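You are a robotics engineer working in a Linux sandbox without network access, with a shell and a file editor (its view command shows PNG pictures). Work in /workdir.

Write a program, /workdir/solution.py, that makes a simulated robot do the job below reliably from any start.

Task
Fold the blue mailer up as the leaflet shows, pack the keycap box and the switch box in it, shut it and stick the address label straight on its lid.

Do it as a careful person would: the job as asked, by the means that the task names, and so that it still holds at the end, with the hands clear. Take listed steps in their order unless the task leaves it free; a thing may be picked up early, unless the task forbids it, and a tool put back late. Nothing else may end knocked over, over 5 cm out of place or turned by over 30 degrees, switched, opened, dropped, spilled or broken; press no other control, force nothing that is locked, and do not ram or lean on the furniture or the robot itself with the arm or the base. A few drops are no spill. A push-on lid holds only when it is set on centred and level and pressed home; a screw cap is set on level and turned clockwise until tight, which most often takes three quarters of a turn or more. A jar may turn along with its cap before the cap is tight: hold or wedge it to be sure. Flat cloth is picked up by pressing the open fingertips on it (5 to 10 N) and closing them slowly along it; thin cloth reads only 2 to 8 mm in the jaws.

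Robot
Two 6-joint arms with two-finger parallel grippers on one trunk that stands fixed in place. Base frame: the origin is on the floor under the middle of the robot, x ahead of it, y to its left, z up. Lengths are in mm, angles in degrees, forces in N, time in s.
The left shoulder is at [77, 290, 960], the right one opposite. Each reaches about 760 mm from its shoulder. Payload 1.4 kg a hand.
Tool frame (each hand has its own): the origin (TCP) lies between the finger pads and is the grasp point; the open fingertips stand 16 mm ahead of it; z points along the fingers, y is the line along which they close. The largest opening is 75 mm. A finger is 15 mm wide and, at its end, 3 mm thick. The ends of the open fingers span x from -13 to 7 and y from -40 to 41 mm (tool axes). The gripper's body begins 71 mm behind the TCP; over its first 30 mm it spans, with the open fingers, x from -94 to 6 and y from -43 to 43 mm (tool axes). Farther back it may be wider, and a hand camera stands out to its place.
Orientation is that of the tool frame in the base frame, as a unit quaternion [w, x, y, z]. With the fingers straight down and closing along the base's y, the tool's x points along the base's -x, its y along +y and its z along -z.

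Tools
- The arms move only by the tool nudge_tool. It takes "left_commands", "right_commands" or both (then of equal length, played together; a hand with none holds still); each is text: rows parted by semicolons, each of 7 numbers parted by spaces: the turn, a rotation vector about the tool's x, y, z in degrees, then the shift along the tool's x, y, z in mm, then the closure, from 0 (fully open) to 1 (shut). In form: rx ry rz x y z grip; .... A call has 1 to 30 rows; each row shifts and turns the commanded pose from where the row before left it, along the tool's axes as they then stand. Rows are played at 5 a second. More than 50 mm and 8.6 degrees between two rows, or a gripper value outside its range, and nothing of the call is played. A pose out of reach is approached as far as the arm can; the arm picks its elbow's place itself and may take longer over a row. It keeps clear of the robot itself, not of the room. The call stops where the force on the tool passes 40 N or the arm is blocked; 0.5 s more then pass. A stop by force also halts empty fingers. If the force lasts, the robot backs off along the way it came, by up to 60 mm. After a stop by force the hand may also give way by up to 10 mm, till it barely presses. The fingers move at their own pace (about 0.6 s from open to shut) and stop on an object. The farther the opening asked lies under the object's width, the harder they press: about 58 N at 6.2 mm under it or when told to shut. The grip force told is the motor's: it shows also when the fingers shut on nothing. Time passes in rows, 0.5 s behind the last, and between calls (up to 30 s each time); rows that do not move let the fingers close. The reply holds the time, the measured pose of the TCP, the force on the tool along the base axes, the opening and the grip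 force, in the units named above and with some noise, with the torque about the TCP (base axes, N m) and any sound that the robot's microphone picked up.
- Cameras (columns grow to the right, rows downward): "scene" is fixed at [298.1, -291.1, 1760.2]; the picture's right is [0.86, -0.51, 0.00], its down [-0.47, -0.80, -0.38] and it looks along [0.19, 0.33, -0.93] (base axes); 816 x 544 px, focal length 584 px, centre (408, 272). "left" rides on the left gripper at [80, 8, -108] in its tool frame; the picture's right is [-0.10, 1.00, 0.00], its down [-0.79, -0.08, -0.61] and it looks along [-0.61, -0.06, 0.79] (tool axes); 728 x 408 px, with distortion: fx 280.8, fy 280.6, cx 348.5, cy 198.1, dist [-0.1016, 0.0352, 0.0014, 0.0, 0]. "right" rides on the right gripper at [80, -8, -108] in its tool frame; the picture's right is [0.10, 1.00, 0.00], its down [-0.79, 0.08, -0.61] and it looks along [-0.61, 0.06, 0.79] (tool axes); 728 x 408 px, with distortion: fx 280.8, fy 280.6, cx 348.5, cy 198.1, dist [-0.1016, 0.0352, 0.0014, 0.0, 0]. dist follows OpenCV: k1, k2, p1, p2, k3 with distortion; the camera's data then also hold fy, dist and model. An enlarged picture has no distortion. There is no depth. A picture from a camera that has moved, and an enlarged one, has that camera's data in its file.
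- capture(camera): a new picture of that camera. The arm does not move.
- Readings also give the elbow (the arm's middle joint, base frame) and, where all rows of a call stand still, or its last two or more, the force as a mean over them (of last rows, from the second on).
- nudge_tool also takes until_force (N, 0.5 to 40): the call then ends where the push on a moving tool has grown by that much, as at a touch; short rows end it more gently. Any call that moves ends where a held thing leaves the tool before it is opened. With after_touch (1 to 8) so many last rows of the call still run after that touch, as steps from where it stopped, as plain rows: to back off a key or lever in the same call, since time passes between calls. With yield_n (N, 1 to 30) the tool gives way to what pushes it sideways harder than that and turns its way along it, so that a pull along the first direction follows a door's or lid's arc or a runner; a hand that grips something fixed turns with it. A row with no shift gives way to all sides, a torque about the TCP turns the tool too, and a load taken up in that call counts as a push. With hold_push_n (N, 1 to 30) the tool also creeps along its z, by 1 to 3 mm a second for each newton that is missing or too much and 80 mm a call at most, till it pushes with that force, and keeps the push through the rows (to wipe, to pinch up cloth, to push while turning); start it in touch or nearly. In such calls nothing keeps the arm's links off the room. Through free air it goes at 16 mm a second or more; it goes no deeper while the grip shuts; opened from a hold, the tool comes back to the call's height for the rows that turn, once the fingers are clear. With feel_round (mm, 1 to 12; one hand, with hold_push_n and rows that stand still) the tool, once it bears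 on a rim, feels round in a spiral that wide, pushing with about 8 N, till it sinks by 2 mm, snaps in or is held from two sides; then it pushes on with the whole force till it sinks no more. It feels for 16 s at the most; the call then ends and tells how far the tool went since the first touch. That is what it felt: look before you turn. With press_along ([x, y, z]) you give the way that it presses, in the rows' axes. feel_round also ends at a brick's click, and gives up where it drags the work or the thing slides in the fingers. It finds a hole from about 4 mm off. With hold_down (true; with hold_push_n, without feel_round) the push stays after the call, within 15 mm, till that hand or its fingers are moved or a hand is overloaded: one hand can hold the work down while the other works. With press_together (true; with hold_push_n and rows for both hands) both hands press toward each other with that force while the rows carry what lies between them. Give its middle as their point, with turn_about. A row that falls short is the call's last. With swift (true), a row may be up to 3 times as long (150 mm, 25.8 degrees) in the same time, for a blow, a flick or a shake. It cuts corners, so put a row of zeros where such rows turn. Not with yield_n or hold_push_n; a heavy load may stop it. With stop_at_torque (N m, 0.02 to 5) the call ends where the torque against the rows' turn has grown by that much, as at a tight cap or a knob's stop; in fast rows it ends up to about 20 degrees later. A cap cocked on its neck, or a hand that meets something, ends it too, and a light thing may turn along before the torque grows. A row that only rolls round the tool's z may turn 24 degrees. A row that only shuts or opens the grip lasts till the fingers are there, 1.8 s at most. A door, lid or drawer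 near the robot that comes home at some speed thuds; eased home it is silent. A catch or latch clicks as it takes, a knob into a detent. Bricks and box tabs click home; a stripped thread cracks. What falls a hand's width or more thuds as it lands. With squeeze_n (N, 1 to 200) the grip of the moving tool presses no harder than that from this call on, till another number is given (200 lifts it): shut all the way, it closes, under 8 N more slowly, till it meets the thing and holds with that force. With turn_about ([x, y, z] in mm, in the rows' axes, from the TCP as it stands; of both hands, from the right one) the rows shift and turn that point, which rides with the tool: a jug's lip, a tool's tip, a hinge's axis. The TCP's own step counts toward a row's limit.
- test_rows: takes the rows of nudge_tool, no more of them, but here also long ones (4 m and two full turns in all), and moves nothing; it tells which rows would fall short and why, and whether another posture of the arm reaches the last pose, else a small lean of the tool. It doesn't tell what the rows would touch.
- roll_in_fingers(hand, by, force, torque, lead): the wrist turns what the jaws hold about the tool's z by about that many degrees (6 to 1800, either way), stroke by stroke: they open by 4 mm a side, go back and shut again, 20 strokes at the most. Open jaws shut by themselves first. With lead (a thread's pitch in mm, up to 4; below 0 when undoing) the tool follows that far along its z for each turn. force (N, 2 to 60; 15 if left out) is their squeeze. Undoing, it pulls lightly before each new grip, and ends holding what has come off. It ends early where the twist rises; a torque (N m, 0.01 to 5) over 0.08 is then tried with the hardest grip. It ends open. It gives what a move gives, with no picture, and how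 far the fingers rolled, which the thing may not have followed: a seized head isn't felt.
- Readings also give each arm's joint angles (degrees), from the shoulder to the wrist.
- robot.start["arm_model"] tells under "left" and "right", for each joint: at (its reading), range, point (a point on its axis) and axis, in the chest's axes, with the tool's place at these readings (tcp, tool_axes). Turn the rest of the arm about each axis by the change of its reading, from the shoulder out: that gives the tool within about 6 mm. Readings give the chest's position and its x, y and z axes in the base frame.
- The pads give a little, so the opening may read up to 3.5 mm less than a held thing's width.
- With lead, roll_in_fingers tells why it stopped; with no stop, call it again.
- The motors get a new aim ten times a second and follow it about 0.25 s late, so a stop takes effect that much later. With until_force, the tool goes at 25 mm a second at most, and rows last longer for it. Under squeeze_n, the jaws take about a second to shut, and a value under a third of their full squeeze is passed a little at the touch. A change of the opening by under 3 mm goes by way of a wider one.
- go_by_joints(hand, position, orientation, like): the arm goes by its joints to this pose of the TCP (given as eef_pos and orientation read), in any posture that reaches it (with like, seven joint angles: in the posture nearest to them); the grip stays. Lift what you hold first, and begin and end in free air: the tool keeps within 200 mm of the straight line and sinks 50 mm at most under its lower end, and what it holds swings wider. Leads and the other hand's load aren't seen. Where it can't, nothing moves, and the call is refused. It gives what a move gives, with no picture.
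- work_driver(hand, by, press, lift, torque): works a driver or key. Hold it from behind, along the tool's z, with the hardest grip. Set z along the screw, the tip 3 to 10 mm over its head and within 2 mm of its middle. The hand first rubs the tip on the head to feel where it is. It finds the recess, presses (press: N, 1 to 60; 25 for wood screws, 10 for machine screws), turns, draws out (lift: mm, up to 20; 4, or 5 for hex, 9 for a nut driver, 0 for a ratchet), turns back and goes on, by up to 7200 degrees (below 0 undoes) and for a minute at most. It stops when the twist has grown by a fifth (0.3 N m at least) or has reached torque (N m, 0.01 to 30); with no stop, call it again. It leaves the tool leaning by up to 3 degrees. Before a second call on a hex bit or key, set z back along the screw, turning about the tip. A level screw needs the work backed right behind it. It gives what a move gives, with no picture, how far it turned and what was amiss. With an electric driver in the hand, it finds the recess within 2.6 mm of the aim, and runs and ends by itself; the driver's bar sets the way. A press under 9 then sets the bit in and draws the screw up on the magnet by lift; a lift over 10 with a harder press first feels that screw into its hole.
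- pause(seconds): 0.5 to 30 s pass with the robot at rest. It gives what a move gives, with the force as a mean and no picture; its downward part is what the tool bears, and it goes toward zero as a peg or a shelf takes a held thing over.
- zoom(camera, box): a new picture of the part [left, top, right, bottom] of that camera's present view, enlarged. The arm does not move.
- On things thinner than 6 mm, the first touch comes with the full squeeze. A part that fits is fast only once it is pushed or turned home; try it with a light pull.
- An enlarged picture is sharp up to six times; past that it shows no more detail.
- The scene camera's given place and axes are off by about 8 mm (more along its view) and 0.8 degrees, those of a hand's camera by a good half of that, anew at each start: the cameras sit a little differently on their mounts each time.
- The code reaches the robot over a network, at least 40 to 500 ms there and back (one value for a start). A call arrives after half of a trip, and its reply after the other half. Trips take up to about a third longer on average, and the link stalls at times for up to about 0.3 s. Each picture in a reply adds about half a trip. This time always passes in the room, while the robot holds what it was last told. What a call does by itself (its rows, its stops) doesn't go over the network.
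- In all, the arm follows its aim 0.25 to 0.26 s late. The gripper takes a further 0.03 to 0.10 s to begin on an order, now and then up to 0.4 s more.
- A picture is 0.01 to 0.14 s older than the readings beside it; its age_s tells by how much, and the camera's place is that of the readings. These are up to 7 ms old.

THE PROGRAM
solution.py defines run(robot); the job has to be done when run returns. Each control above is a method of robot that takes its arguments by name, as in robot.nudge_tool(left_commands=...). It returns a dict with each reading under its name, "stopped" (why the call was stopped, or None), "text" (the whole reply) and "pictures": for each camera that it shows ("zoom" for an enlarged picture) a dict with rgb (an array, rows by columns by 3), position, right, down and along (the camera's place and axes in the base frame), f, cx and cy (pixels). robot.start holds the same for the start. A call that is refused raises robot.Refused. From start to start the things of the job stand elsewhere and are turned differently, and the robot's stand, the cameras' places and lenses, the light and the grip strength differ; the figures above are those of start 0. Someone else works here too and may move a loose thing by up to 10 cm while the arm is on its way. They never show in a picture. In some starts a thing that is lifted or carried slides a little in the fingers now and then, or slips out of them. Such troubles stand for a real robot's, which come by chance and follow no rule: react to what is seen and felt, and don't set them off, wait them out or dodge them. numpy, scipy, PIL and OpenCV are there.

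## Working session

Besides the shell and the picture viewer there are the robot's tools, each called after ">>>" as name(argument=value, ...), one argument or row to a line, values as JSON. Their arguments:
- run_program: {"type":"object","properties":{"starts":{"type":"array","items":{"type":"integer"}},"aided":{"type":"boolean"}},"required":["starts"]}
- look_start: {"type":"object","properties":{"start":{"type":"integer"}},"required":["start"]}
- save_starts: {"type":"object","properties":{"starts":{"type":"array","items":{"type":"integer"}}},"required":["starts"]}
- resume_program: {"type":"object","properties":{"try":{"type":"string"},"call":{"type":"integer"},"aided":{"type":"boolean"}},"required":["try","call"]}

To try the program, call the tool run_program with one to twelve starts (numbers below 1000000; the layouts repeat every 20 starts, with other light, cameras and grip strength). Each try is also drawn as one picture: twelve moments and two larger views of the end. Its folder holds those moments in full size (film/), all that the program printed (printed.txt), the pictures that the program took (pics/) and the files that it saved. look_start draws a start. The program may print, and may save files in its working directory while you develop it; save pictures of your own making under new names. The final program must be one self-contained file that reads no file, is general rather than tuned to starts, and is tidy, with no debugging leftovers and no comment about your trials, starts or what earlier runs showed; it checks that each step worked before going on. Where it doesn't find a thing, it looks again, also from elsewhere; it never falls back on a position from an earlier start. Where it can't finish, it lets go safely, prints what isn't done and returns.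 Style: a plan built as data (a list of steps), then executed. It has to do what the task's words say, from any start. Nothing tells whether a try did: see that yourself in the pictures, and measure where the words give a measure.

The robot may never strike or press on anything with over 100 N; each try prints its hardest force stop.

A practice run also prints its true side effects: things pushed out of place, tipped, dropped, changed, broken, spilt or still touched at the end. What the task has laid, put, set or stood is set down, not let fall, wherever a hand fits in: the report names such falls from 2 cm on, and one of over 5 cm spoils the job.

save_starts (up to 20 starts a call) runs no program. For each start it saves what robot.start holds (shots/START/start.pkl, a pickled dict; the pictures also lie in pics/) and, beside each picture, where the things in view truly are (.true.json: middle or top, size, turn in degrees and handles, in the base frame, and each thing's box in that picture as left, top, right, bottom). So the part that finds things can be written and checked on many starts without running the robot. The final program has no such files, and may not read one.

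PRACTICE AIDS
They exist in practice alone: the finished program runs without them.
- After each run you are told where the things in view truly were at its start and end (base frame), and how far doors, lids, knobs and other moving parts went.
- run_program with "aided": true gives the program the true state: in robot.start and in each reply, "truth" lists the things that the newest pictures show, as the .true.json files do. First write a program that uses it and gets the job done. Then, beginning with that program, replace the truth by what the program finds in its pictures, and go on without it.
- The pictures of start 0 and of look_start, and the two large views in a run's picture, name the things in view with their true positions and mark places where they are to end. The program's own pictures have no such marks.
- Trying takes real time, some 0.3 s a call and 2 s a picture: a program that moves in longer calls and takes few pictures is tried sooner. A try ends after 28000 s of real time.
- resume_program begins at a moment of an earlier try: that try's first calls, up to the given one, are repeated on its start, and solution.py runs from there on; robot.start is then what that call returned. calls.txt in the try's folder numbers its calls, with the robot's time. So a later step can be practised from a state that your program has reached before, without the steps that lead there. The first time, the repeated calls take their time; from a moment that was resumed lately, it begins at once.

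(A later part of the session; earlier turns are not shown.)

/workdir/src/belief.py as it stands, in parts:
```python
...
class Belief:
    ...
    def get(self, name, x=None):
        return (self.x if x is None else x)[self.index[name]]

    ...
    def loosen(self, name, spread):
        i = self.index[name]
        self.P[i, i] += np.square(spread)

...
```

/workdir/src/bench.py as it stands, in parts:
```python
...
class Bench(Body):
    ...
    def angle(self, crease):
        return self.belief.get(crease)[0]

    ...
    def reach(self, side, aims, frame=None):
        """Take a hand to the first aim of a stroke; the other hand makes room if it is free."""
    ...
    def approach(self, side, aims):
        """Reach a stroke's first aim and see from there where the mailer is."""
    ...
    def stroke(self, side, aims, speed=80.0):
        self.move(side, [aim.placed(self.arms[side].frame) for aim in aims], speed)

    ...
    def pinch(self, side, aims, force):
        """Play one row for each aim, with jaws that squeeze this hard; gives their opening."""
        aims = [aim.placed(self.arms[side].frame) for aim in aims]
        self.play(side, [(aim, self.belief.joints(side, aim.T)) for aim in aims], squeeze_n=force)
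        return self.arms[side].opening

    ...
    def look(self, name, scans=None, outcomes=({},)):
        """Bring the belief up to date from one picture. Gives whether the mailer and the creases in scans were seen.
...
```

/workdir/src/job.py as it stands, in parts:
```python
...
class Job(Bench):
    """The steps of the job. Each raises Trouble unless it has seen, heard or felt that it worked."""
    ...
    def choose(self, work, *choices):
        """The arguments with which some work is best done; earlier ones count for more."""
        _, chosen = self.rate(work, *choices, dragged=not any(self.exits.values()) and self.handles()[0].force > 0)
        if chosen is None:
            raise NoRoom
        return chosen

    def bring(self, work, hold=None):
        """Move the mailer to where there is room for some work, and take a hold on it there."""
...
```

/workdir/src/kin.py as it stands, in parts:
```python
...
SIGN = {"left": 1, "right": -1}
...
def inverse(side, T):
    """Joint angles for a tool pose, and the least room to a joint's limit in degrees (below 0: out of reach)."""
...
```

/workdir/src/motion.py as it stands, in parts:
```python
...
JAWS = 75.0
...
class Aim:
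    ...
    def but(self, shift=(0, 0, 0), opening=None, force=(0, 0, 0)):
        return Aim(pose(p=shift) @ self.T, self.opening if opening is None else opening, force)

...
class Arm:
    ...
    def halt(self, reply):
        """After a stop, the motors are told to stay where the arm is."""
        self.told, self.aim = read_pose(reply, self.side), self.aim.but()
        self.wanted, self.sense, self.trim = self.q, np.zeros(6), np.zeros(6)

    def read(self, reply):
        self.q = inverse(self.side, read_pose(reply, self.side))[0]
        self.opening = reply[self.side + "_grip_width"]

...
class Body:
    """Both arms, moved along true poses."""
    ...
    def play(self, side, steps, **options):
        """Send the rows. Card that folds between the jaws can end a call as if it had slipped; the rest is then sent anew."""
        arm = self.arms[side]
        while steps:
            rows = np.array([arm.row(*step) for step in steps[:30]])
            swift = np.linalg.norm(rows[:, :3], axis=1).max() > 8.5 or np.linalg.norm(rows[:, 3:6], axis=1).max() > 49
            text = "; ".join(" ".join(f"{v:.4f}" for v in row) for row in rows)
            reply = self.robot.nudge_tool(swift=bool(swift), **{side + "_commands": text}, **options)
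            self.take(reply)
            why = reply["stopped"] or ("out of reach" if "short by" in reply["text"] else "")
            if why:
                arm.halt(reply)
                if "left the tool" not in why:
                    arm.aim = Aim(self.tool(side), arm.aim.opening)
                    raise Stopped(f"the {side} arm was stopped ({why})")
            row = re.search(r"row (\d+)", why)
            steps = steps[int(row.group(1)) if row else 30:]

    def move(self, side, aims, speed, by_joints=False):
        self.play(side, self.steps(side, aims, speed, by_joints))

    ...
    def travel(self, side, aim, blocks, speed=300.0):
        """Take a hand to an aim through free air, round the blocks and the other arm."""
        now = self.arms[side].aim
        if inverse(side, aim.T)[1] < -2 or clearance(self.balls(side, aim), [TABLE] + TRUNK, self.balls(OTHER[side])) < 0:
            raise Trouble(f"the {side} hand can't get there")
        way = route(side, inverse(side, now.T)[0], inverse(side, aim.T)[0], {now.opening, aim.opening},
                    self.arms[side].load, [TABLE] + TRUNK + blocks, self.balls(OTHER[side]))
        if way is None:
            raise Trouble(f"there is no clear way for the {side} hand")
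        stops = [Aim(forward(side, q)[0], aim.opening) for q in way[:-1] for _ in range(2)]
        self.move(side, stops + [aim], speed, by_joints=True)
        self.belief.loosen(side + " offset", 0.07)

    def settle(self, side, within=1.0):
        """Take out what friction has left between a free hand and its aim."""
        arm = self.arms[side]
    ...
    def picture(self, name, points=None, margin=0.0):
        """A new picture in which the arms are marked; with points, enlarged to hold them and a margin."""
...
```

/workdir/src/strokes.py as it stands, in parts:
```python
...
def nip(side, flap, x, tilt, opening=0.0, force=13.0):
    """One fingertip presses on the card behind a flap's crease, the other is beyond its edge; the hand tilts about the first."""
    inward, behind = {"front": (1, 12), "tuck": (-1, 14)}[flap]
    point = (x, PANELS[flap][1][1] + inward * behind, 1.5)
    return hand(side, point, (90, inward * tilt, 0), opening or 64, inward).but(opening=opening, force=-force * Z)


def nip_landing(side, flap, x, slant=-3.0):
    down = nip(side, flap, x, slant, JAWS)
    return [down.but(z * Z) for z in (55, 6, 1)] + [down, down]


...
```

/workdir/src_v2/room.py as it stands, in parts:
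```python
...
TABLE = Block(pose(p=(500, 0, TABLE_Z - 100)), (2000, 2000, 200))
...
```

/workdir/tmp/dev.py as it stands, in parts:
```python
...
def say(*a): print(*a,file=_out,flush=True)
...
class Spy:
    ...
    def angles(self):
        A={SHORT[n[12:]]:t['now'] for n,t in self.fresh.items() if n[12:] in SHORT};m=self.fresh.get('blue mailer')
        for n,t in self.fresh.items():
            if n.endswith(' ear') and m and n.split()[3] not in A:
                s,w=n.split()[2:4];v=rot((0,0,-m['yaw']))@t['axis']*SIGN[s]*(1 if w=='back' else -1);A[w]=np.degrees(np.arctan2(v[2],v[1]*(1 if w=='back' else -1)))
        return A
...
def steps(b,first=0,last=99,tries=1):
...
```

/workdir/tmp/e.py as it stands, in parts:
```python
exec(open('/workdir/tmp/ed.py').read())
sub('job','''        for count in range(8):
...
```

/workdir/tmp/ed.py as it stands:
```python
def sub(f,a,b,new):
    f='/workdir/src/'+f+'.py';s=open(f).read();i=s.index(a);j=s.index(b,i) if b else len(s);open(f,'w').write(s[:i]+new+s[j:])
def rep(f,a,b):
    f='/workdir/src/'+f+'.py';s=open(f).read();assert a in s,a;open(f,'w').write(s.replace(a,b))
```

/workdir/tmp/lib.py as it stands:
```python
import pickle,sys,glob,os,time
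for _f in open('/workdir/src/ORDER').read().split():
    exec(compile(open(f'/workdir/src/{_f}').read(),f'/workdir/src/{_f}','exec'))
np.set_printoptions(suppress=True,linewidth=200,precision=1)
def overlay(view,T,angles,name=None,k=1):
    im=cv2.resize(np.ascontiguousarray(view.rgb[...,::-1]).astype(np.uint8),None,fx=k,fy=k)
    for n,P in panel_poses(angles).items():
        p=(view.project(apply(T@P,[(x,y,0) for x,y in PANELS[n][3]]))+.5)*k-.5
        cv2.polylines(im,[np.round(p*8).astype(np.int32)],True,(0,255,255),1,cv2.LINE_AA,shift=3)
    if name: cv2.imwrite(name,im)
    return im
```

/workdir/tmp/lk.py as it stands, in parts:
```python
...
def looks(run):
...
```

```bash
cd /workdir; RAW=1 W=700 C=2 python3 tmp/lk.py 105_0:449-462,-1; cat src/room.py
```

```text
# ---------------------------------------------------------------- keeping clear

class Block:
    """A box-shaped thing: the pose of its middle and its size."""

    def __init__(self, T, size):
        self.T, self.size = T, np.asarray(size, float)

    def distance(self, points):
        x, y, z = (np.abs((points - self.T[:3, 3]) @ self.T[:3, :3]) - self.size / 2).T
        outside = np.sqrt(np.maximum(x, 0) ** 2 + np.maximum(y, 0) ** 2 + np.maximum(z, 0) ** 2)
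        return (outside + np.minimum(np.maximum(np.maximum(x, y), z), 0)).T

    def balls(self):
        """Balls that cover a flat block."""
        x, y = self.size[:2] / 2 - 7
        return np.array([(*apply(self.T, (u, v, 0)), 13.0) for u in np.linspace(-x, x, 3) for v in np.linspace(-y, y, 5)])


TABLE = Block(pose(p=(500, 0, TABLE_Z - 100)), (2000, 2000, 200))
TRUNK = [Block(pose(p=(0, 0, 840)), (322, 800, 120)), Block(pose(p=(-40, 0, 1300)), (90, 90, 900))]


class Clutter:
    """The table's top, and all on it that isn't bare wood, as high as one picture allows it to be."""

    HALF, CELL, LAYERS = 85, 8.0, 32

    def __init__(self, view, camera, known):
        self.frame = standing(WORKSPACE, 0)
        planes = [inv(camera) @ self.frame @ pose(p=(0, 0, layer * self.CELL)) for layer in range(self.LAYERS)]
        image, shown = plan_view(view, planes[0], self.HALF, self.CELL)
        wood = cv2.morphologyEx((is_wood(image) & (chroma(image)[0] < -0.3) & shown).astype(np.uint8), cv2.MORPH_OPEN, np.ones((3, 3)))
        _, blobs, stats, _ = cv2.connectedComponentsWithStats(wood)
        top = np.zeros_like(wood)
        bare = cv2.findNonZero(wood * (stats[blobs, cv2.CC_STAT_AREA] > 100)).reshape(-1, 2)
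        cv2.fillConvexPoly(top, cv2.convexHull(np.int32(np.r_[bare, self.cells(np.concatenate(known))[:0:-1].T + 0.5])), 1)
        self.inland = (ndimage.distance_transform_edt(top) - ndimage.distance_transform_edt(1 - top)) * self.CELL
        for points in known:
            outline = cv2.convexHull(np.int32(view.project(apply(inv(camera), points))))
            cv2.drawContours(view.open, [outline], 0, 0, -1)
            cv2.drawContours(view.open, [outline], 0, 0, 9)
        layers = [plan_view(view, plane, self.HALF, self.CELL) for plane in planes]
        filled = np.logical_and.accumulate([~is_wood(image) & (shown | (layer > 0)) for layer, (image, shown) in enumerate(layers)])
        self.gaps = (ndimage.distance_transform_edt(~(filled & (self.inland > 20))) - 0.5) * self.CELL

    def cells(self, points):
        return np.moveaxis(apply(inv(self.frame), points)[..., ::-1] / self.CELL + (0, self.HALF, self.HALF), -1, 0)

    def distance(self, points):
        above = np.maximum(points[..., 2] - TABLE_Z - self.LAYERS * self.CELL, 0)
        return ndimage.map_coordinates(self.gaps, self.cells(points), order=1, mode="nearest") + above

    def support(self, points):
        """How far inside the table's edge points lie."""
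        return ndimage.map_coordinates(self.inland, self.cells(points)[1:], order=1, mode="nearest")


def panel_blocks(T, angles):
    blocks = []
    for name, P in panel_poses(angles).items():
        low, high = np.min(PANELS[name][3], 0), np.max(PANELS[name][3], 0)
        blocks.append(Block(T @ P @ pose(p=(*(low + high) / 2, 0)), (*(high - low), CARD)))
    return blocks


def make_hand():
    """Balls that fill the hand: x, y, z, radius, and the way they move as the jaws open."""
    finger = [(2, -6, 2, 2), (10, -14, 2, 3), (19, -22, 2.5, 4), (28, -30, 3.3, 4), (37, -38, 5, 4), (47, -47, 7.5, 4), (64, -88, 11.5, 5)]
    balls = [(x, s * r, 16 - back, r, s) for back, end, r, count in finger for x in np.linspace(end + r, 6 - r, count) for s in (-1, 1)]
    balls += [(x, y, z, 14, 0) for x in (-82, -57, -31, -6) for y in (-31, 0, 31) for z in (-72, -90)]
    balls += [(x, 0, -104, 10, 0) for x in (20, 40, 60)] + [(81, 0, -109, 21, 0)] + [(-44, 0, z, 31, 0) for z in (-115, -140, -166)]
    return np.array(balls, float)


HAND = make_hand()
BULKY = (HAND[:, 4] == 0).sum() + 10    # so many of an arm's last balls are not in its fingers
NO_LOAD = np.zeros((0, 4))


def arm_balls(side, q, opening, load=NO_LOAD):
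    """The balls (x, y, z, radius) that fill a hand, its load, its wrist and its forearm."""
    T, at, along = forward(side, q)
    fore, out = (at[3] - at[2]) / 252, along[4] * SIGN[side]
    hand_balls = apply(T, np.concatenate([load[:, :3], HAND[:, :3] + HAND[:, 4:] * Y * opening / 2]))
    wrist = [at[3], at[4] + 61 * out, at[3] + 0.18 * (at[4] - at[3]) + 36 * out]
    backward = 0.14 * cross(fore, along[2]) - fore
    middles = np.concatenate([hand_balls, np.stack(wrist + [at[3] + back * backward for back in range(40, 221, 30)], -2)], -2)
    radii = np.concatenate([load[:, 3], HAND[:, 3], [54, 37, 34] + [35] * 7])
    return np.concatenate([middles, radii[:, None] + 0 * middles[..., :1]], -1)


def shading_balls(side, q, opening):
    """Balls that cover all of an arm, as a camera sees it."""
    at = forward(side, q)[1]
    links = [(*(a + s * (b - a)), r) for a, b, r in ((at[1], at[2], 62), (at[2], at[3], 50)) for s in np.linspace(0, 1, 6)]
    return np.r_[arm_balls(side, q, opening) + (0, 0, 0, 5), links]


def shaded(eye, points, balls):
    """Whether balls hide each point from an eye."""
    rays, middles = points - eye, balls[:, :3] - eye
    along = rays @ middles.T / np.linalg.norm(rays, axis=1, keepdims=True)
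    return ((middles ** 2).sum(1) - along ** 2 < balls[:, 3] ** 2).any(1)


def clearance(balls, blocks, other=None):
    """The least gap from an arm's balls to the blocks and to the other arm's balls."""
    middles, radii = balls[..., :3], balls[..., 3]
    gaps = [(block.distance(middles) - radii).min(-1) for block in blocks]
    if other is not None:
        gaps.append(((cdist(middles.reshape(-1, 3), other[:, :3]) - other[:, 3]).min(-1).reshape(radii.shape) - radii).min(-1) - 10)
    return np.min(gaps, 0)


def arm_gap(balls, others):
    """The least gap between two arms, but for their fingers."""
    a, b = balls[..., -BULKY:, :3], others[..., -BULKY:, :3]
    squares = (a * a).sum(-1)[..., None] + (b * b).sum(-1)[..., None, :] - 2 * a @ b.swapaxes(-1, -2)
    return (np.sqrt(np.abs(squares)) - balls[..., -BULKY:, 3:] - others[..., None, -BULKY:, 3]).min((-1, -2))


def route(side, start, end, openings, load, blocks, other):
    """Joint angles to pass on a clear way from start to end; None if no such way is found."""
    gap = lambda q: min(clearance(arm_balls(side, q, opening, load), blocks, other) for opening in openings)
    least = min(gap(start), gap(end), 18) - 3

    def clear(a, b):
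        way = np.linspace(a, b, int(np.abs(b - a).max() / 2.5) + 2)
        return all(clearance(arm_balls(side, way, opening, load), blocks, other).min() > least for opening in openings)

    if clear(start, end):
        return [end]
    random = np.random.default_rng(0)
    trees = [[start]], [[end]]
    for attempt in range(400):
        grown, far = trees[attempt % 2], trees[1 - attempt % 2]
        branch, spread = grown[random.integers(len(grown))], min(25 + attempt, 90)
        T = blend(forward(side, branch[-1])[0], forward(side, far[0][0])[0], max(0, random.uniform(-0.5, 0.6)))
        shift = spread * (random.normal(size=3) * 0.8 + (-0.2, 0.5 * SIGN[side], 0.9))
        q, margin = inverse(side, pose(p=shift) @ T @ pose(rot(random.normal(size=3) * spread / 8)))
        if margin < 5 or gap(q) < least + 8 or not clear(branch[-1], q):
            continue
        grown.append(branch + [q])
        for meeting in sorted(far, key=lambda way: np.abs(way[-1] - q).max() + 15 * len(way))[:3]:
            if clear(q, meeting[-1]):
                return (grown[-1] + meeting[::-1])[::1 - 2 * (attempt % 2)][1:]
    return None
```

View /workdir/tmp/a.png

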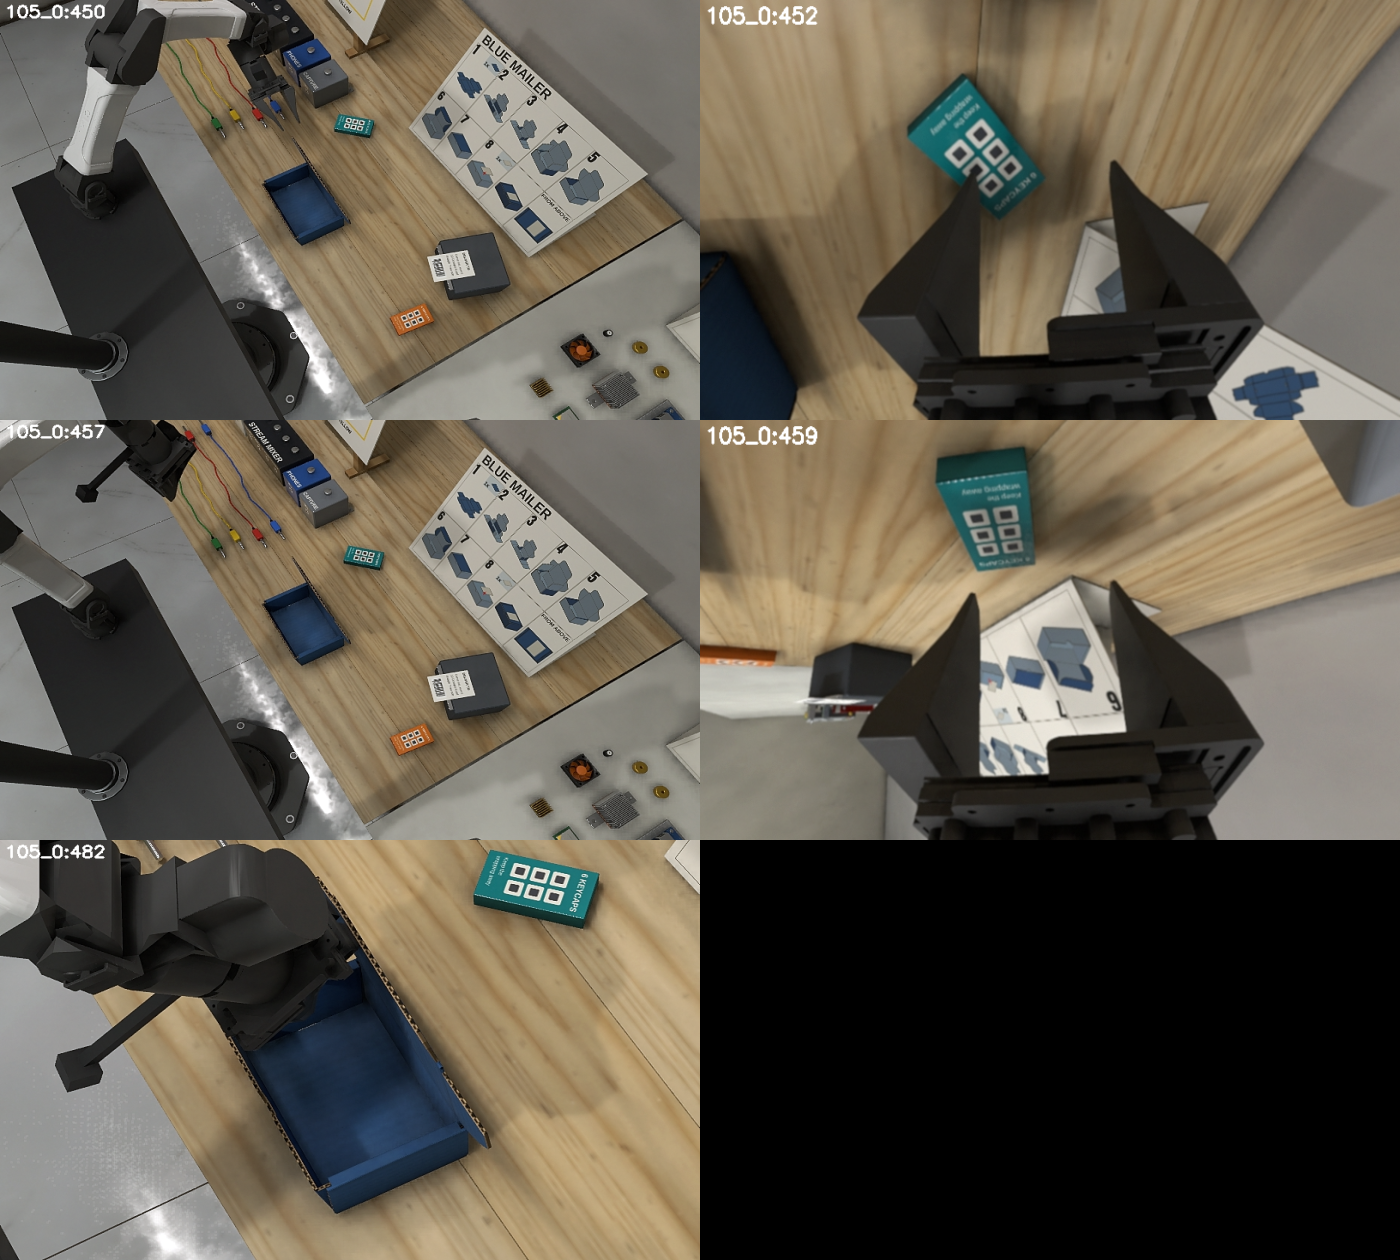

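```bash
cd /workdir; B=105 TO=13 W=420 ./show 12 0 | grep -E "left pinch|!"; B=105 W=400 ./show 4 4 | grep -A4 -B1 '!' | head -20; for s in 0 3 4 6 10 16 17 18; do echo "$s: front $(B=105 TO=5 ./show 4 $s | grep pinch | sed -E 's/.* w ([0-9.]+) .*/\1/' | tr '\n' ' ') | tuck $(B=105 TO=7 ./show 6 $s | grep pinch | sed -E 's/.* w ([0-9.]+) .*/\1/' | tr '\n' ' ')"; done
```

```text
     left pinch 407 aim -56,49,109 is -56,48,109 lag [ 0.1 -0.6 -0.5  0.6  0.4  0.1] w 2.1 F 1,0,0
   ! 417 ['stopped in row 5 (right hand): the force on the tool passed its limit at 40 N (the readings are from after the stop); the commanded pose is now the measured one']
     left pinch 432 aim -56,52,109 is -63,57,107 lag [ 1.2  0.4  0.2  2.1 -0.8 -1.2] w 2.3 F 3,-0,0
   ! 444 ['heard: click']
  105 l 112-0 347,-48,-61 err 0,5,0 
   ! 108 ['stopped in row 5 (left hand): the force on the tool passed its limit at 40 N (the readings are from after the stop); the commanded pose is now the measured one']
TROUBLE 4 Trouble('the left arm was stopped (stopped in row 5 (left hand): the force on the tool passed its limit at 40 N (the readings are from after the stop); the commanded pose is now the measured one)') ['bend_flap:opening = min(self.pinch(side, levering,', 'pinch2:w=pinch(b,side,*a)', 'pinch:self.play(side, [(aim, self.belief.joint']
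  114 s 273-1 360,-41,-62 err 2,7,0 
   chose (22,25,'left')
  116 l 113-0 360,-41,-62 err 2,7,0 
--
     left pinch 351 aim -76,16,21 is -76,15,20 lag [-0.2  0.4  0.4 -1.1 -0.2 -0. ] w 9.1 F -3,1,4
   ! 352 ['heard: click']
  356 l 83-5 365,1,-90 err -0,5,-0 front=82/82 back=89/91 LFE=90/90 LBE=90/89 LO=90/90 LT=81/80 LI=99/99
## 12 fold the right side call 356 t 818.6 cpu 90
   chose (57,)
  358 l 88-3 365,1,-90 err -0,5,-0 back=91/91
0: front 0.0 0.0 14.2 50.8 49.8  | tuck 2.6 0.0 0.0 0.0 0.0 0.1 2.2 0.2 0.0 13.2 0.2 0.1 0.0 2.4 0.0 0.0 0.2 0.1 0.0 2.5 0.0 0.0 0.3 7.6 2.2 0.3 0.2 0.1 24.6 2.7 33.6 14.9 
3: front 0.0 0.2 33.8 53.7 53.0  | tuck 2.2 0.0 32.5 2.4 
4: front 0.1 0.2 27.0 0.0 0.2 0.1 0.0 28.9 0.2 0.0 0.1 24.2 21.8 0.0 0.0 0.0 0.2 5.6 31.0 42.9 42.3  | tuck 2.7 0.0 14.1 0.1 32.3 2.4 
6: front 0.0 14.1 36.5 28.0 46.9  | tuck 2.4 0.1 18.5 15.3 46.7 2.3 41.6 36.5 2.4 2.5 
10: front 53.5 53.0  | tuck 2.5 34.7 31.2 2.5 
16: front 0.0 34.7 19.1 13.8 43.2  | tuck 
17: front 0.0 19.3 19.4 0.0 0.4 0.0 0.0 13.0 29.4 42.6 40.7  | tuck 2.7 7.0 34.3 2.1 
18: front 53.3 47.8  | tuck 2.5 40.0 28.9 2.3 
```

```bash
cd /workdir; python3 - <<'E'
exec(open('tmp/ed.py').read())
rep('motion','''            if why:
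                arm.halt(reply)
''','''            if why:
                for halted in self.arms.values() if reply["stopped"] else [arm]:
                    halted.halt(reply)
''')
rep('motion','''        self.move(side, stops + [aim], speed, by_joints=True)
''','''        self.move(side, stops + [aim], speed, by_joints=True)
        if np.abs(inverse(side, arm.told)[0] - arm.q).max() > 1.3:
            self.reset(side, arm.told)
            self.move(side, [aim], speed)
''')
rep('motion','''        now = self.arms[side].aim
        if inverse''','''        arm, now = self.arms[side], self.arms[side].aim
        if inverse''')
rep('motion','''                    self.arms[side].load, [TABLE]''','''                    arm.load, [TABLE]''')
E
cat >> tmp/dev.py <<'E'
def _wrap2():
    reset=Body.reset
    def r2(b,side,T):
        a=b.arms[side]
        if b.robot.n>3: say('   RESET',b.robot.n,side,inverse(side,a.told)[0]-a.q)
        reset(b,side,T)
    Body.reset=r2
_wrap2()
E
cat > tmp/r.py <<'E'
def run(robot):
    global PINCH
    PINCH=0
    b=Job(Spy(robot));steps(b,0,3,1)
    for flap in('front','tuck'):
        def work(tilt, x, side):
            return [(side, nip_landing(side, flap, x)[::3] + [nip(side, flap, x, tilt)], None)]
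        tilt, x, side = b.choose(work, (22,), (25, -25), SIGN)
        b.bring(work(tilt, x, side));b.approach(side, nip_landing(side, flap, x))
        out=[]
        for slant,ramp,sq in [(-3,r,s) for s in(5,7,9) for r in 'ABC']+[(-1,'B',7),(-1,'C',9)]:
            T={'A':[slant]*6,'B':list(np.linspace(slant,slant+5,8)),'C':[slant]*2}[ramp]
            T+=list(np.arange(T[-1]+2,14,2))+[14]*2
            landing,lev=nip_landing(side,flap,x,slant),[nip(side,flap,x,t) for t in T]
            try:
                b.reach(side,landing);b.stroke(side,landing,100)
                w=b.pinch(side,lev,sq);b.picture(side);a=b.robot.angles().get(flap,-9);w2=b.robot.reply.get(side+'_grip_width',-1)
            except Trouble as e: say('TROUBLE',e);w=a=-1
            o=min(w+10,JAWS)
            b.stroke(side,[lev[-1].but(3*Z,o),lev[-1].but(15*Z,o),landing[0]],150)
            b.belief.loosen('mailer',(5,5,2));b.look(side)
            out.append(f'{slant}{ramp}{sq}:{w:.0f}/{a:.0f}/{b.angle(flap):.0f}')
        say('RES',flap,side,*out)
E
./mk tmp/r.py
```

```text
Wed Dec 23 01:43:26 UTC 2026
```

>>> run_program(
  starts=[0,4,16,17],
  aided=true,
)

```text
start 0: the program crashed; ended at 175 s after 129 calls; force stops 0; side effects: none; picture: runs/109_start0/film.png
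truly, at the start (base frame, mm): blue mailer middle [442.0, 79.0, 741.0], turned -122.0 degrees; keycap box middle [621.0, 276.0, 748.0], turned -135.0 degrees; blue mailer inside top [445.0, 77.0, 743.0], turned -122.0 degrees; switch box middle [464.0, -206.0, 748.0], turned -98.0 degrees; address label middle [580.0, -156.0, 815.0], turned -110.0 degrees; blue mailer front wall middle [375.0, 122.0, 741.0], turned to 0.0 degrees (shut 90.0, open 0.0); blue mailer right front ear middle [323.0, 38.0, 741.0], turned to -0.0 degrees (shut 90.0, open 0.0); blue mailer left front ear middle [429.0, 204.0, 741.0], turned to -0.0 degrees (shut 90.0, open 0.0); blue mailer right outer wall middle [383.0, -13.0, 741.0], turned to -0.0 degrees (shut 90.0, open 0.0); blue mailer left outer wall middle [500.0, 171.0, 741.0], turned to -0.0 degrees (shut 90.0, open 0.0); blue mailer right wall top middle [366.0, -39.0, 741.0], turned to -0.0 degrees (shut 90.0, open 0.0); blue mailer left wall top middle [517.0, 198.0, 741.0], turned to -0.0 degrees (shut 90.0, open 0.0); blue mailer right inner wall middle [349.0, -66.0, 741.0], turned to -0.0 degrees (shut 90.0, open 0.0); blue mailer back wall middle [508.0, 37.0, 741.0], turned to -0.0 degrees (shut 90.0, open 0.0); blue mailer left inner wall middle [534.0, 224.0, 741.0], turned to -0.0 degrees (shut 90.0, open 0.0); blue mailer right back ear middle [454.0, -46.0, 741.0], turned to 0.0 degrees (shut 90.0, open 0.0)
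truly, at the end (base frame, mm): blue mailer middle [349.0, 215.0, 742.0], turned -123.0 degrees; keycap box middle [621.0, 276.0, 748.0], turned -135.0 degrees; blue mailer inside top [353.0, 213.0, 743.0], turned -123.0 degrees; switch box middle [464.0, -206.0, 748.0], turned -98.0 degrees; address label middle [580.0, -156.0, 815.0], turned -110.0 degrees; blue mailer front wall middle [283.0, 258.0, 742.0], turned to 0.4 degrees (shut 90.0, open 0.0); blue mailer left outer wall middle [409.0, 306.0, 742.0], turned to 0.0 degrees (shut 90.0, open 0.0); blue mailer left front ear middle [338.0, 340.0, 742.0], turned to 0.1 degrees (shut 90.0, open 0.0); blue mailer left wall top middle [426.0, 333.0, 742.0], turned to 0.0 degrees (shut 90.0, open 0.0); blue mailer back wall middle [416.0, 172.0, 741.0], turned to 0.0 degrees (shut 90.0, open 0.0); blue mailer left back ear middle [468.0, 256.0, 742.0], turned to 0.1 degrees (shut 90.0, open 0.0); blue mailer left inner wall middle [443.0, 359.0, 742.0], turned to -0.0 degrees (shut 90.0, open 0.0); blue mailer right front ear middle [230.0, 174.0, 742.0], turned to 0.0 degrees (shut 90.0, open 0.0); blue mailer right outer wall middle [290.0, 123.0, 742.0], turned to -0.0 degrees (shut 90.0, open 0.0); red plug middle [443.0, 414.0, 748.0], turned 90.0 degrees; blue mailer right back ear middle [361.0, 90.0, 742.0], turned to 0.1 degrees (shut 90.0, open 0.0)
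truly, parts that move: blue mailer front wall turns from 90 (shut) to 0 (open) degrees: 0 at the start, 0 to 0.9 on the way, 0.4 at the end; blue mailer right front ear turns from 90 (shut) to 0 (open) degrees: -0 at the start, -0 to -0 on the way, 0 at the end; blue mailer left front ear turns from 90 (shut) to 0 (open) degrees: -0 at the start, -0 to 0.1 on the way, 0.1 at the end; blue mailer right outer wall turns from 90 (shut) to 0 (open) degrees: -0 at the start, -0 to 0.1 on the way, -0 at the end; blue mailer left outer wall turns from 90 (shut) to 0 (open) degrees: -0 at the start, -0 to 0.1 on the way, 0 at the end; blue mailer right wall top turns from 90 (shut) to 0 (open) degrees: -0 at the start, -0 to -0 on the way, 0 at the end; blue mailer left wall top turns from 90 (shut) to 0 (open) degrees: -0 at the start, -0 to -0 on the way, 0 at the end; blue mailer right inner wall turns from 90 (shut) to 0 (open) degrees: -0 at the start, -0 to -0 on the way, -0 at the end
Traceback (most recent call last):
  File "solution.py", line 2306, in run
    b.bring(work(tilt, x, side));b.approach(side, nip_landing(side, flap, x))
                                 ~~~~~~~~~~^^^^^^^^^^^^^^^^^^^^^^^^^^^^^^^^^^
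  File "solution.py", line 1400, in approach
    self.reach(side, aims)
    ~~~~~~~~~~^^^^^^^^^^^^
  File "solution.py", line 1396, in reach
    self.travel(side, aims[0], self.blocks())
    ~~~~~~~~~~~^^^^^^^^^^^^^^^^^^^^^^^^^^^^^^
  File "solution.py", line 982, in travel
    raise Trouble(f"the {side} hand can't get there")
<run_path>.Trouble: the left hand can't get there

start 4: the program ran to its end; ended at 338 s after 193 calls; force stops 0; side effects: none; picture: runs/109_start4/film.png
truly, at the start (base frame, mm): blue mailer middle [325.0, -43.0, 741.0], turned -59.0 degrees; keycap box middle [476.0, 233.0, 748.0], turned -90.0 degrees; blue mailer inside top [329.0, -41.0, 743.0], turned -59.0 degrees; switch box middle [267.0, -240.0, 748.0], turned -54.0 degrees; address label middle [514.0, -192.0, 815.0], turned -79.0 degrees; blue mailer left outer wall middle [269.0, 50.0, 741.0], turned to -0.0 degrees (shut 90.0, open 0.0); blue mailer left wall top middle [253.0, 78.0, 741.0], turned to -0.0 degrees (shut 90.0, open 0.0); blue mailer right front ear middle [310.0, -168.0, 741.0], turned to -0.0 degrees (shut 90.0, open 0.0); blue mailer left inner wall middle [237.0, 104.0, 741.0], turned to -0.0 degrees (shut 90.0, open 0.0); blue mailer left front ear middle [208.0, 2.0, 741.0], turned to -0.0 degrees (shut 90.0, open 0.0); blue mailer left back ear middle [341.0, 82.0, 741.0], turned to 0.0 degrees (shut 90.0, open 0.0); blue mailer right wall top middle [398.0, -164.0, 741.0], turned to -0.0 degrees (shut 90.0, open 0.0); blue mailer right inner wall middle [414.0, -190.0, 741.0], turned to -0.0 degrees (shut 90.0, open 0.0); blue mailer right outer wall middle [381.0, -136.0, 741.0], turned to -0.0 degrees (shut 90.0,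 open 0.0); blue mailer front wall middle [258.0, -83.0, 741.0], turned to 0.0 degrees (shut 90.0, open 0.0); blue mailer back wall middle [393.0, -2.0, 741.0], turned to -0.0 degrees (shut 90.0, open 0.0)
truly, at the end (base frame, mm): blue mailer middle [322.0, 14.0, 742.0], turned -60.0 degrees; keycap box middle [476.0, 233.0, 748.0], turned -90.0 degrees; blue mailer inside top [326.0, 16.0, 743.0], turned -60.0 degrees; switch box middle [267.0, -240.0, 748.0], turned -54.0 degrees; address label middle [514.0, -192.0, 815.0], turned -79.0 degrees; blue mailer tuck flap middle [521.0, 129.0, 744.0], turned to 5.0 degrees (shut 90.0, open 0.0); blue mailer lid middle [457.0, 92.0, 741.0], turned to 0.0 degrees (shut 90.0, open 0.0); blue mailer left lid wing middle [413.0, 170.0, 742.0], turned to 0.4 degrees (shut 90.0, open 0.0); blue mailer right lid wing middle [503.0, 15.0, 742.0], turned to 0.4 degrees (shut 90.0, open 0.0); blue mailer back wall middle [391.0, 53.0, 742.0], turned to -0.1 degrees (shut 90.0, open 0.0); blue mailer left back ear middle [340.0, 138.0, 742.0], turned to 0.4 degrees (shut 90.0, open 0.0); blue mailer right back ear middle [439.0, -33.0, 742.0], turned to 0.5 degrees (shut 90.0, open 0.0); blue mailer left outer wall middle [267.0, 108.0, 742.0], turned to 0.0 degrees (shut 90.0, open 0.0); blue plug middle [391.0, 364.0, 748.0], turned 90.0 degrees; blue mailer left wall top middle [251.0, 135.0, 742.0], turned to 0.0 degrees (shut 90.0, open 0.0); blue mailer right outer wall middle [377.0, -81.0, 742.0], turned to 0.0 degrees (shut 90.0, open 0.0)
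truly, parts that move: blue mailer left outer wall turns from 90 (shut) to 0 (open) degrees: -0 at the start, -0 to 0.3 on the way, 0 at the end; blue mailer left wall top turns from 90 (shut) to 0 (open) degrees: -0 at the start, -0 to 0.1 on the way, 0 at the end; blue mailer right front ear turns from 90 (shut) to 0 (open) degrees: -0 at the start, -0 to 0.2 on the way, 0.2 at the end; blue mailer left inner wall turns from 90 (shut) to 0 (open) degrees: -0 at the start, -0 to -0 on the way, 0 at the end; blue mailer left front ear turns from 90 (shut) to 0 (open) degrees: -0 at the start, -0 to -0 on the way, 0 at the end; blue mailer left back ear turns from 90 (shut) to 0 (open) degrees: 0 at the start, 0 to 0.4 on the way, 0.4 at the end; blue mailer right wall top turns from 90 (shut) to 0 (open) degrees: -0 at the start, -0 to -0 on the way, -0 at the end; blue mailer right inner wall turns from 90 (shut) to 0 (open) degrees: -0 at the start, -0 to -0 on the way, -0 at the end

start 16: the program crashed; ended at 174 s after 114 calls; force stops 1, the hardest at 40 N; side effects: post box is still touched; picture: runs/109_start16/film.png
truly, at the start (base frame, mm): blue mailer middle [410.0, 19.0, 741.0], turned -62.0 degrees; keycap box middle [628.0, 242.0, 748.0], turned -110.0 degrees; blue mailer inside top [413.0, 20.0, 743.0], turned -62.0 degrees; switch box middle [400.0, -291.0, 748.0], turned 157.0 degrees; address label middle [600.0, -189.0, 815.0], turned -68.0 degrees; blue mailer left wall top middle [344.0, 143.0, 741.0], turned to -0.0 degrees (shut 90.0, open 0.0); blue mailer left outer wall middle [359.0, 115.0, 741.0], turned to -0.0 degrees (shut 90.0, open 0.0); blue mailer left inner wall middle [330.0, 171.0, 741.0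], turned to -0.0 degrees (shut 90.0, open 0.0); blue mailer left front ear middle [295.0, 70.0, 741.0], turned to -0.0 degrees (shut 90.0, open 0.0); blue mailer left back ear middle [433.0, 142.0, 741.0], turned to 0.0 degrees (shut 90.0, open 0.0); blue mailer front wall middle [340.0, -18.0, 741.0], turned to 0.0 degrees (shut 90.0, open 0.0); blue mailer right front ear middle [387.0, -105.0, 741.0], turned to -0.0 degrees (shut 90.0, open 0.0); blue mailer back wall middle [480.0, 55.0, 741.0], turned to -0.0 degrees (shut 90.0, open 0.0); blue mailer left lid wing middle [507.0, 171.0, 741.0], turned to 0.0 degrees (shut 90.0, open 0.0); blue mailer right outer wall middle [460.0, -78.0, 741.0], turned to -0.0 degrees (shut 90.0, open 0.0); blue mailer right wall top middle [475.0, -106.0, 741.0], turned to -0.0 degrees (shut 90.0, open 0.0)
truly, at the end (base frame, mm): blue mailer middle [355.0, 72.0, 741.0], turned -66.0 degrees; keycap box middle [628.0, 242.0, 748.0], turned -110.0 degrees; blue mailer inside top [358.0, 73.0, 743.0], turned -66.0 degrees; switch box middle [400.0, -291.0, 748.0], turned 157.0 degrees; address label middle [600.0, -189.0, 815.0], turned -68.0 degrees; blue mailer front wall middle [283.0, 40.0, 746.0], turned to 8.3 degrees (shut 90.0, open 0.0); blue mailer back wall middle [427.0, 104.0, 742.0], turned to 0.0 degrees (shut 90.0, open 0.0); blue mailer left outer wall middle [311.0, 171.0, 742.0], turned to 0.0 degrees (shut 90.0, open 0.0); blue mailer left front ear middle [244.0, 131.0, 746.0], turned to 0.5 degrees (shut 90.0, open 0.0); blue mailer left back ear middle [386.0, 194.0, 742.0], turned to 0.3 degrees (shut 90.0, open 0.0); blue mailer left wall top middle [298.0, 201.0, 742.0], turned to -0.0 degrees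 (shut 90.0, open 0.0); blue mailer right outer wall middle [399.0, -28.0, 742.0], turned to 0.1 degrees (shut 90.0, open 0.0); blue mailer right front ear middle [324.0, -50.0, 745.0], turned to 0.2 degrees (shut 90.0, open 0.0); blue mailer right back ear middle [466.0, 13.0, 742.0], turned to 0.3 degrees (shut 90.0, open 0.0); blue mailer left inner wall middle [285.0, 229.0, 742.0], turned to -0.0 degrees (shut 90.0, open 0.0); blue mailer right wall top middle [412.0, -57.0, 742.0], turned to -0.0 degrees (shut 90.0, open 0.0)
truly, parts that move: blue mailer left wall top turns from 90 (shut) to 0 (open) degrees: -0 at the start, -0 to -0 on the way, -0 at the end; blue mailer left outer wall turns from 90 (shut) to 0 (open) degrees: -0 at the start, -0 to 0.6 on the way, 0 at the end; blue mailer left inner wall turns from 90 (shut) to 0 (open) degrees: -0 at the start, -0 to -0 on the way, -0 at the end; blue mailer left front ear turns from 90 (shut) to 0 (open) degrees: -0 at the start, -0 to 0.5 on the way, 0.5 at the end; blue mailer left back ear turns from 90 (shut) to 0 (open) degrees: 0 at the start, 0 to 0.3 on the way, 0.3 at the end; blue mailer front wall turns from 90 (shut) to 0 (open) degrees: 0 at the start, 0 to 25.7 on the way, 8.3 at the end; blue mailer right front ear turns from 90 (shut) to 0 (open) degrees: -0 at the start, -0 to 0.2 on the way, 0.2 at the end; blue mailer back wall turns from 90 (shut) to 0 (open) degrees: -0 at the start, -0 to 0.1 on the way, 0 at the end
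Traceback (most recent call last):
  File "solution.py", line 2306, in run
    b.bring(work(tilt, x, side));b.approach(side, nip_landing(side, flap, x))
    ~~~~~~~^^^^^^^^^^^^^^^^^^^^^
  File "solution.py", line 1743, in bring
    self.carry(handle.side, work + [(handle.side, handle.way, None)])
    ~~~~~~~~~~^^^^^^^^^^^^^^^^^^^^^^^^^^^^^^^^^^^^^^^^^^^^^^^^^^^^^^^
  File "solution.py", line 1496, in carry
    raise NoRoom
<run_path>.NoRoom: there is no room on the table for this

start 17: the program crashed; ended at 217 s after 124 calls; force stops 0; side effects: post box is still touched; post box front is still touched; picture: runs/109_start17/film.png
truly, at the start (base frame, mm): blue mailer middle [391.0, -27.0, 741.0], turned -98.0 degrees; keycap box middle [557.0, 157.0, 748.0], turned 163.0 degrees; blue mailer inside top [395.0, -27.0, 743.0], turned -98.0 degrees; switch box middle [278.0, -253.0, 748.0], turned 6.0 degrees; address label middle [465.0, -260.0, 815.0], turned -75.0 degrees; blue mailer left front ear middle [328.0, 82.0, 741.0], turned to -0.0 degrees (shut 90.0, open 0.0); blue mailer right inner wall middle [368.0, -197.0, 741.0], turned to -0.0 degrees (shut 90.0, open 0.0); blue mailer front wall middle [313.0, -16.0, 741.0], turned to 0.0 degrees (shut 90.0, open 0.0); blue mailer right wall top middle [373.0, -166.0, 741.0], turned to -0.0 degrees (shut 90.0, open 0.0); blue mailer right outer wall middle [377.0, -135.0, 741.0], turned to -0.0 degrees (shut 90.0, open 0.0); blue mailer right front ear middle [301.0, -114.0, 741.0], turned to -0.0 degrees (shut 90.0, open 0.0); blue mailer left outer wall middle [406.0, 81.0, 741.0], turned to -0.0 degrees (shut 90.0, open 0.0); blue mailer left wall top middle [410.0, 113.0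, 741.0], turned to -0.0 degrees (shut 90.0, open 0.0); label feeder middle [506.0, -248.0, 777.0], turned -75.0 degrees; blue mailer left inner wall middle [414.0, 144.0, 741.0], turned to -0.0 degrees (shut 90.0, open 0.0); blue mailer right back ear middle [455.0, -135.0, 741.0], turned to 0.0 degrees (shut 90.0, open 0.0)
truly, at the end (base frame, mm): blue mailer middle [301.0, 57.0, 742.0], turned -99.0 degrees; keycap box middle [557.0, 157.0, 748.0], turned 163.0 degrees; blue mailer inside top [305.0, 56.0, 743.0], turned -99.0 degrees; switch box middle [278.0, -253.0, 748.0], turned 6.0 degrees; address label middle [465.0, -260.0, 815.0], turned -75.0 degrees; blue mailer front wall middle [224.0, 69.0, 743.0], turned to 3.0 degrees (shut 90.0, open 0.0); blue mailer left front ear middle [240.0, 166.0, 743.0], turned to 0.0 degrees (shut 90.0, open 0.0); blue mailer left outer wall middle [318.0, 165.0, 742.0], turned to 0.1 degrees (shut 90.0, open 0.0); blue mailer back wall middle [380.0, 45.0, 743.0], turned to -0.1 degrees (shut 90.0, open 0.0); blue mailer left wall top middle [323.0, 196.0, 742.0], turned to -0.0 degrees (shut 90.0, open 0.0); blue mailer left back ear middle [393.0, 143.0, 743.0], turned to 0.1 degrees (shut 90.0, open 0.0); blue mailer right front ear middle [210.0, -29.0, 743.0], turned to 0.0 degrees (shut 90.0, open 0.0); blue mailer right outer wall middle [285.0, -51.0, 742.0], turned to 0.0 degrees (shut 90.0, open 0.0); blue mailer left inner wall middle [328.0, 227.0, 742.0], turned to 0.0 degrees (shut 90.0, open 0.0); blue mailer right back ear middle [363.0, -53.0, 743.0], turned to 0.2 degrees (shut 90.0, open 0.0); blue mailer right wall top middle [280.0, -82.0, 742.0], turned to 0.0 degrees (shut 90.0, open 0.0)
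truly, parts that move: blue mailer left front ear turns from 90 (shut) to 0 (open) degrees: -0 at the start, -0 to -0 on the way, 0 at the end; blue mailer right inner wall turns from 90 (shut) to 0 (open) degrees: -0 at the start, -0 to -0 on the way, -0 at the end; blue mailer front wall turns from 90 (shut) to 0 (open) degrees: 0 at the start, 0 to 25 on the way, 3 at the end; blue mailer right wall top turns from 90 (shut) to 0 (open) degrees: -0 at the start, -0 to -0 on the way, 0 at the end; blue mailer right outer wall turns from 90 (shut) to 0 (open) degrees: -0 at the start, -0 to 0.2 on the way, 0 at the end; blue mailer right front ear turns from 90 (shut) to 0 (open) degrees: -0 at the start, -0 to -0 on the way, 0 at the end; blue mailer left outer wall turns from 90 (shut) to 0 (open) degrees: -0 at the start, -0 to 0.2 on the way, 0.1 at the end; blue mailer left wall top turns from 90 (shut) to 0 (open) degrees: -0 at the start, -0 to -0 on the way, -0 at the end
Traceback (most recent call last):
  File "solution.py", line 2306, in run
    b.bring(work(tilt, x, side));b.approach(side, nip_landing(side, flap, x))
    ~~~~~~~^^^^^^^^^^^^^^^^^^^^^
  File "solution.py", line 1743, in bring
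    self.carry(handle.side, work + [(handle.side, handle.way, None)])
    ~~~~~~~~~~^^^^^^^^^^^^^^^^^^^^^^^^^^^^^^^^^^^^^^^^^^^^^^^^^^^^^^^
  File "solution.py", line 1496, in carry
    raise NoRoom
<run_path>.NoRoom: there is no room on the table for this
```

```bash
cd /workdir; grep -hE "RES|TROUBLE|^   !" runs/109_*/log.txt | cut -c1-260
```

```text
   RESET 5 left [-0.1  1.8 -3.1  1.8  0.6 -0.6]
   RESET 21 right [-0.3  2.  -3.1  1.1 -0.4 -0.4]
   RESET 30 right [ 0.   1.3 -1.4  1.2  0.5  0.6]
   RESET 34 right [-0.2 -1.4  0.8 -0.5 -0.4 -0.2]
   RESET 38 right [ 0.1  1.3 -0.9  0.5  0.4  0.5]
RES front left -3A5:24/1/0 -3B5:22/0/0 -3C5:27/0/0 -3A7:49/0/0 -3B7:24/0/0 -3C7:15/0/0 -3A9:34/1/0 -3B9:19/0/0 -3C9:32/1/0 -1B7:26/1/0 -1C9:35/0/0
   RESET 5 left [-0.5  2.7 -3.4  0.4  0.4 -0.9]
   RESET 21 right [ 0.   2.  -1.8 -0.1  0.6 -0.1]
   RESET 46 left [ 0.5 -1.4  0.3 -0.4  0.7  0.6]
   ! 56 ['stopped in row 5 (left hand): the force on the tool passed its limit at 40 N (the readings are from after the stop); the commanded pose is now the measured one']
TROUBLE the left arm was stopped (stopped in row 5 (left hand): the force on the tool passed its limit at 40 N (the readings are from after the stop); the commanded pose is now the measured one)
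   RESET 77 left [-0.1  0.3 -1.2  1.3  0.9 -0.5]
RES front left -3A5:43/0/0 -3B5:34/1/0 -3C5:-1/-1/0 -3A7:28/1/0 -3B7:45/5/0 -3C7:63/26/0 -3A9:37/8/0 -3B9:60/24/0 -3C9:47/8/0 -1B7:43/9/0 -1C9:54/21/0
   RESET 5 left [ 0.2  1.5 -2.6  1.9  0.5 -0.3]
   RESET 10 left [-0.3 -0.5  0.7 -1.4  0.5  0.3]
   RESET 16 left [-0.2  1.5 -1.8  1.3 -0.7 -0.1]
   RESET 25 right [-0.1  1.1 -1.9  1.3  0.5 -0.5]
   RESET 93 right [ 0.1 -1.4  0.8 -0.8  0.4  0.3]
RES front right -3A5:0/0/0 -3B5:42/0/0 -3C5:43/0/0 -3A7:61/18/0 -3B7:62/21/0 -3C7:54/22/0 -3A9:33/7/0 -3B9:52/23/0 -3C9:54/25/0 -1B7:54/22/0 -1C9:46/9/0
   RESET 5 left [-0.2  1.3 -1.5  0.4  0.6 -0.5]
   RESET 36 left [-0.3  2.2 -2.8  0.6  0.7  0.3]
   RESET 70 left [ 0.1  1.  -1.8  1.4  0.5  0.5]
   RESET 78 left [-0.  -1.4  0.6  0.3  0.5  0.3]
RES front left -3A5:34/0/0 -3B5:38/0/0 -3C5:44/0/0 -3A7:32/1/0 -3B7:64/18/0 -3C7:60/20/0 -3A9:58/18/0 -3B9:12/6/0 -3C9:57/21/0 -1B7:60/20/0 -1C9:54/20/0
   RESET 118 left [ 0.1  1.3 -1.3  0.8 -0.5 -0.4]
   RESET 128 left [-0.4  1.5 -1.9  1.2 -0.9 -0.7]
   RESET 166 left [-0.3 -0.2  1.5 -0.4 -0.7 -0.5]
   RESET 180 left [ 0.4 -1.6  0.8 -0.8  0.4  0.4]
RES tuck left -3A5:40/0/0 -3B5:40/0/0 -3C5:30/0/0 -3A7:36/0/0 -3B7:21/1/0 -3C7:21/1/0 -3A9:35/1/0 -3B9:52/17/0 -3C9:54/3/0 -1B7:59/18/0 -1C9:62/19/0
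```

```bash
cd /workdir; sed -n '/^## 4/,$p' runs/109_start0/log.txt | grep -v RES | head -20 | cut -c1-100; python3 - <<'E'
import sys;sys.argv=['x']
exec(open('/workdir/tmp/lk.py').read())
print(list(looks('109_0')))
E
```

```text
## 4 DONE call 43 t 46.5 cpu 5
   chose (22,25,'left')
  45 l 104-0 443,72,-122 err 1,-7,-0 
   site 425,100,-122 16
  48 s 234-0 431,89,-122 err 1,-8,-0 
  51 l 85-0 431,89,-122 err 1,-8,-0 
  57 l 84-0 427,92,-122 err 1,-8,1 
  63 l 76-0 419,98,-122 err 1,-7,-0 
  69 l 71-0 412,101,-122 err 1,-8,0 
  75 l 70-0 409,102,-122 err 1,-8,-0 
  81 l 68-0 401,104,-122 err 0,-10,-0 
  87 l 68-0 392,109,-122 err 0,-10,0 
  93 l 64-0 386,113,-121 err -0,-9,1 
  99 l 59-0 378,118,-121 err 1,-9,-0 
  105 l 54-0 372,121,-121 err 1,-9,-0 
  111 l 51-0 363,125,-121 err 0,-9,-0 
  117 l 49-0 357,127,-121 err 1,-9,0 
   chose (22,25,'left')
  119 l 63-0 357,127,-121 err 1,-9,-0 
   site 350,205,-121 2
[3, 4, 8, 9, 11, 13, 15, 17, 19, 24, 25, 27, 29, 33, 37, 41, 43, 45, 48, 51, 55, 57, 61, 63, 67, 69, 73, 75, 79, 81, 85, 87, 91, 93, 97, 99, 103, 105, 109, 111, 115, 117, 119, 122, 124, 126, 128]
```

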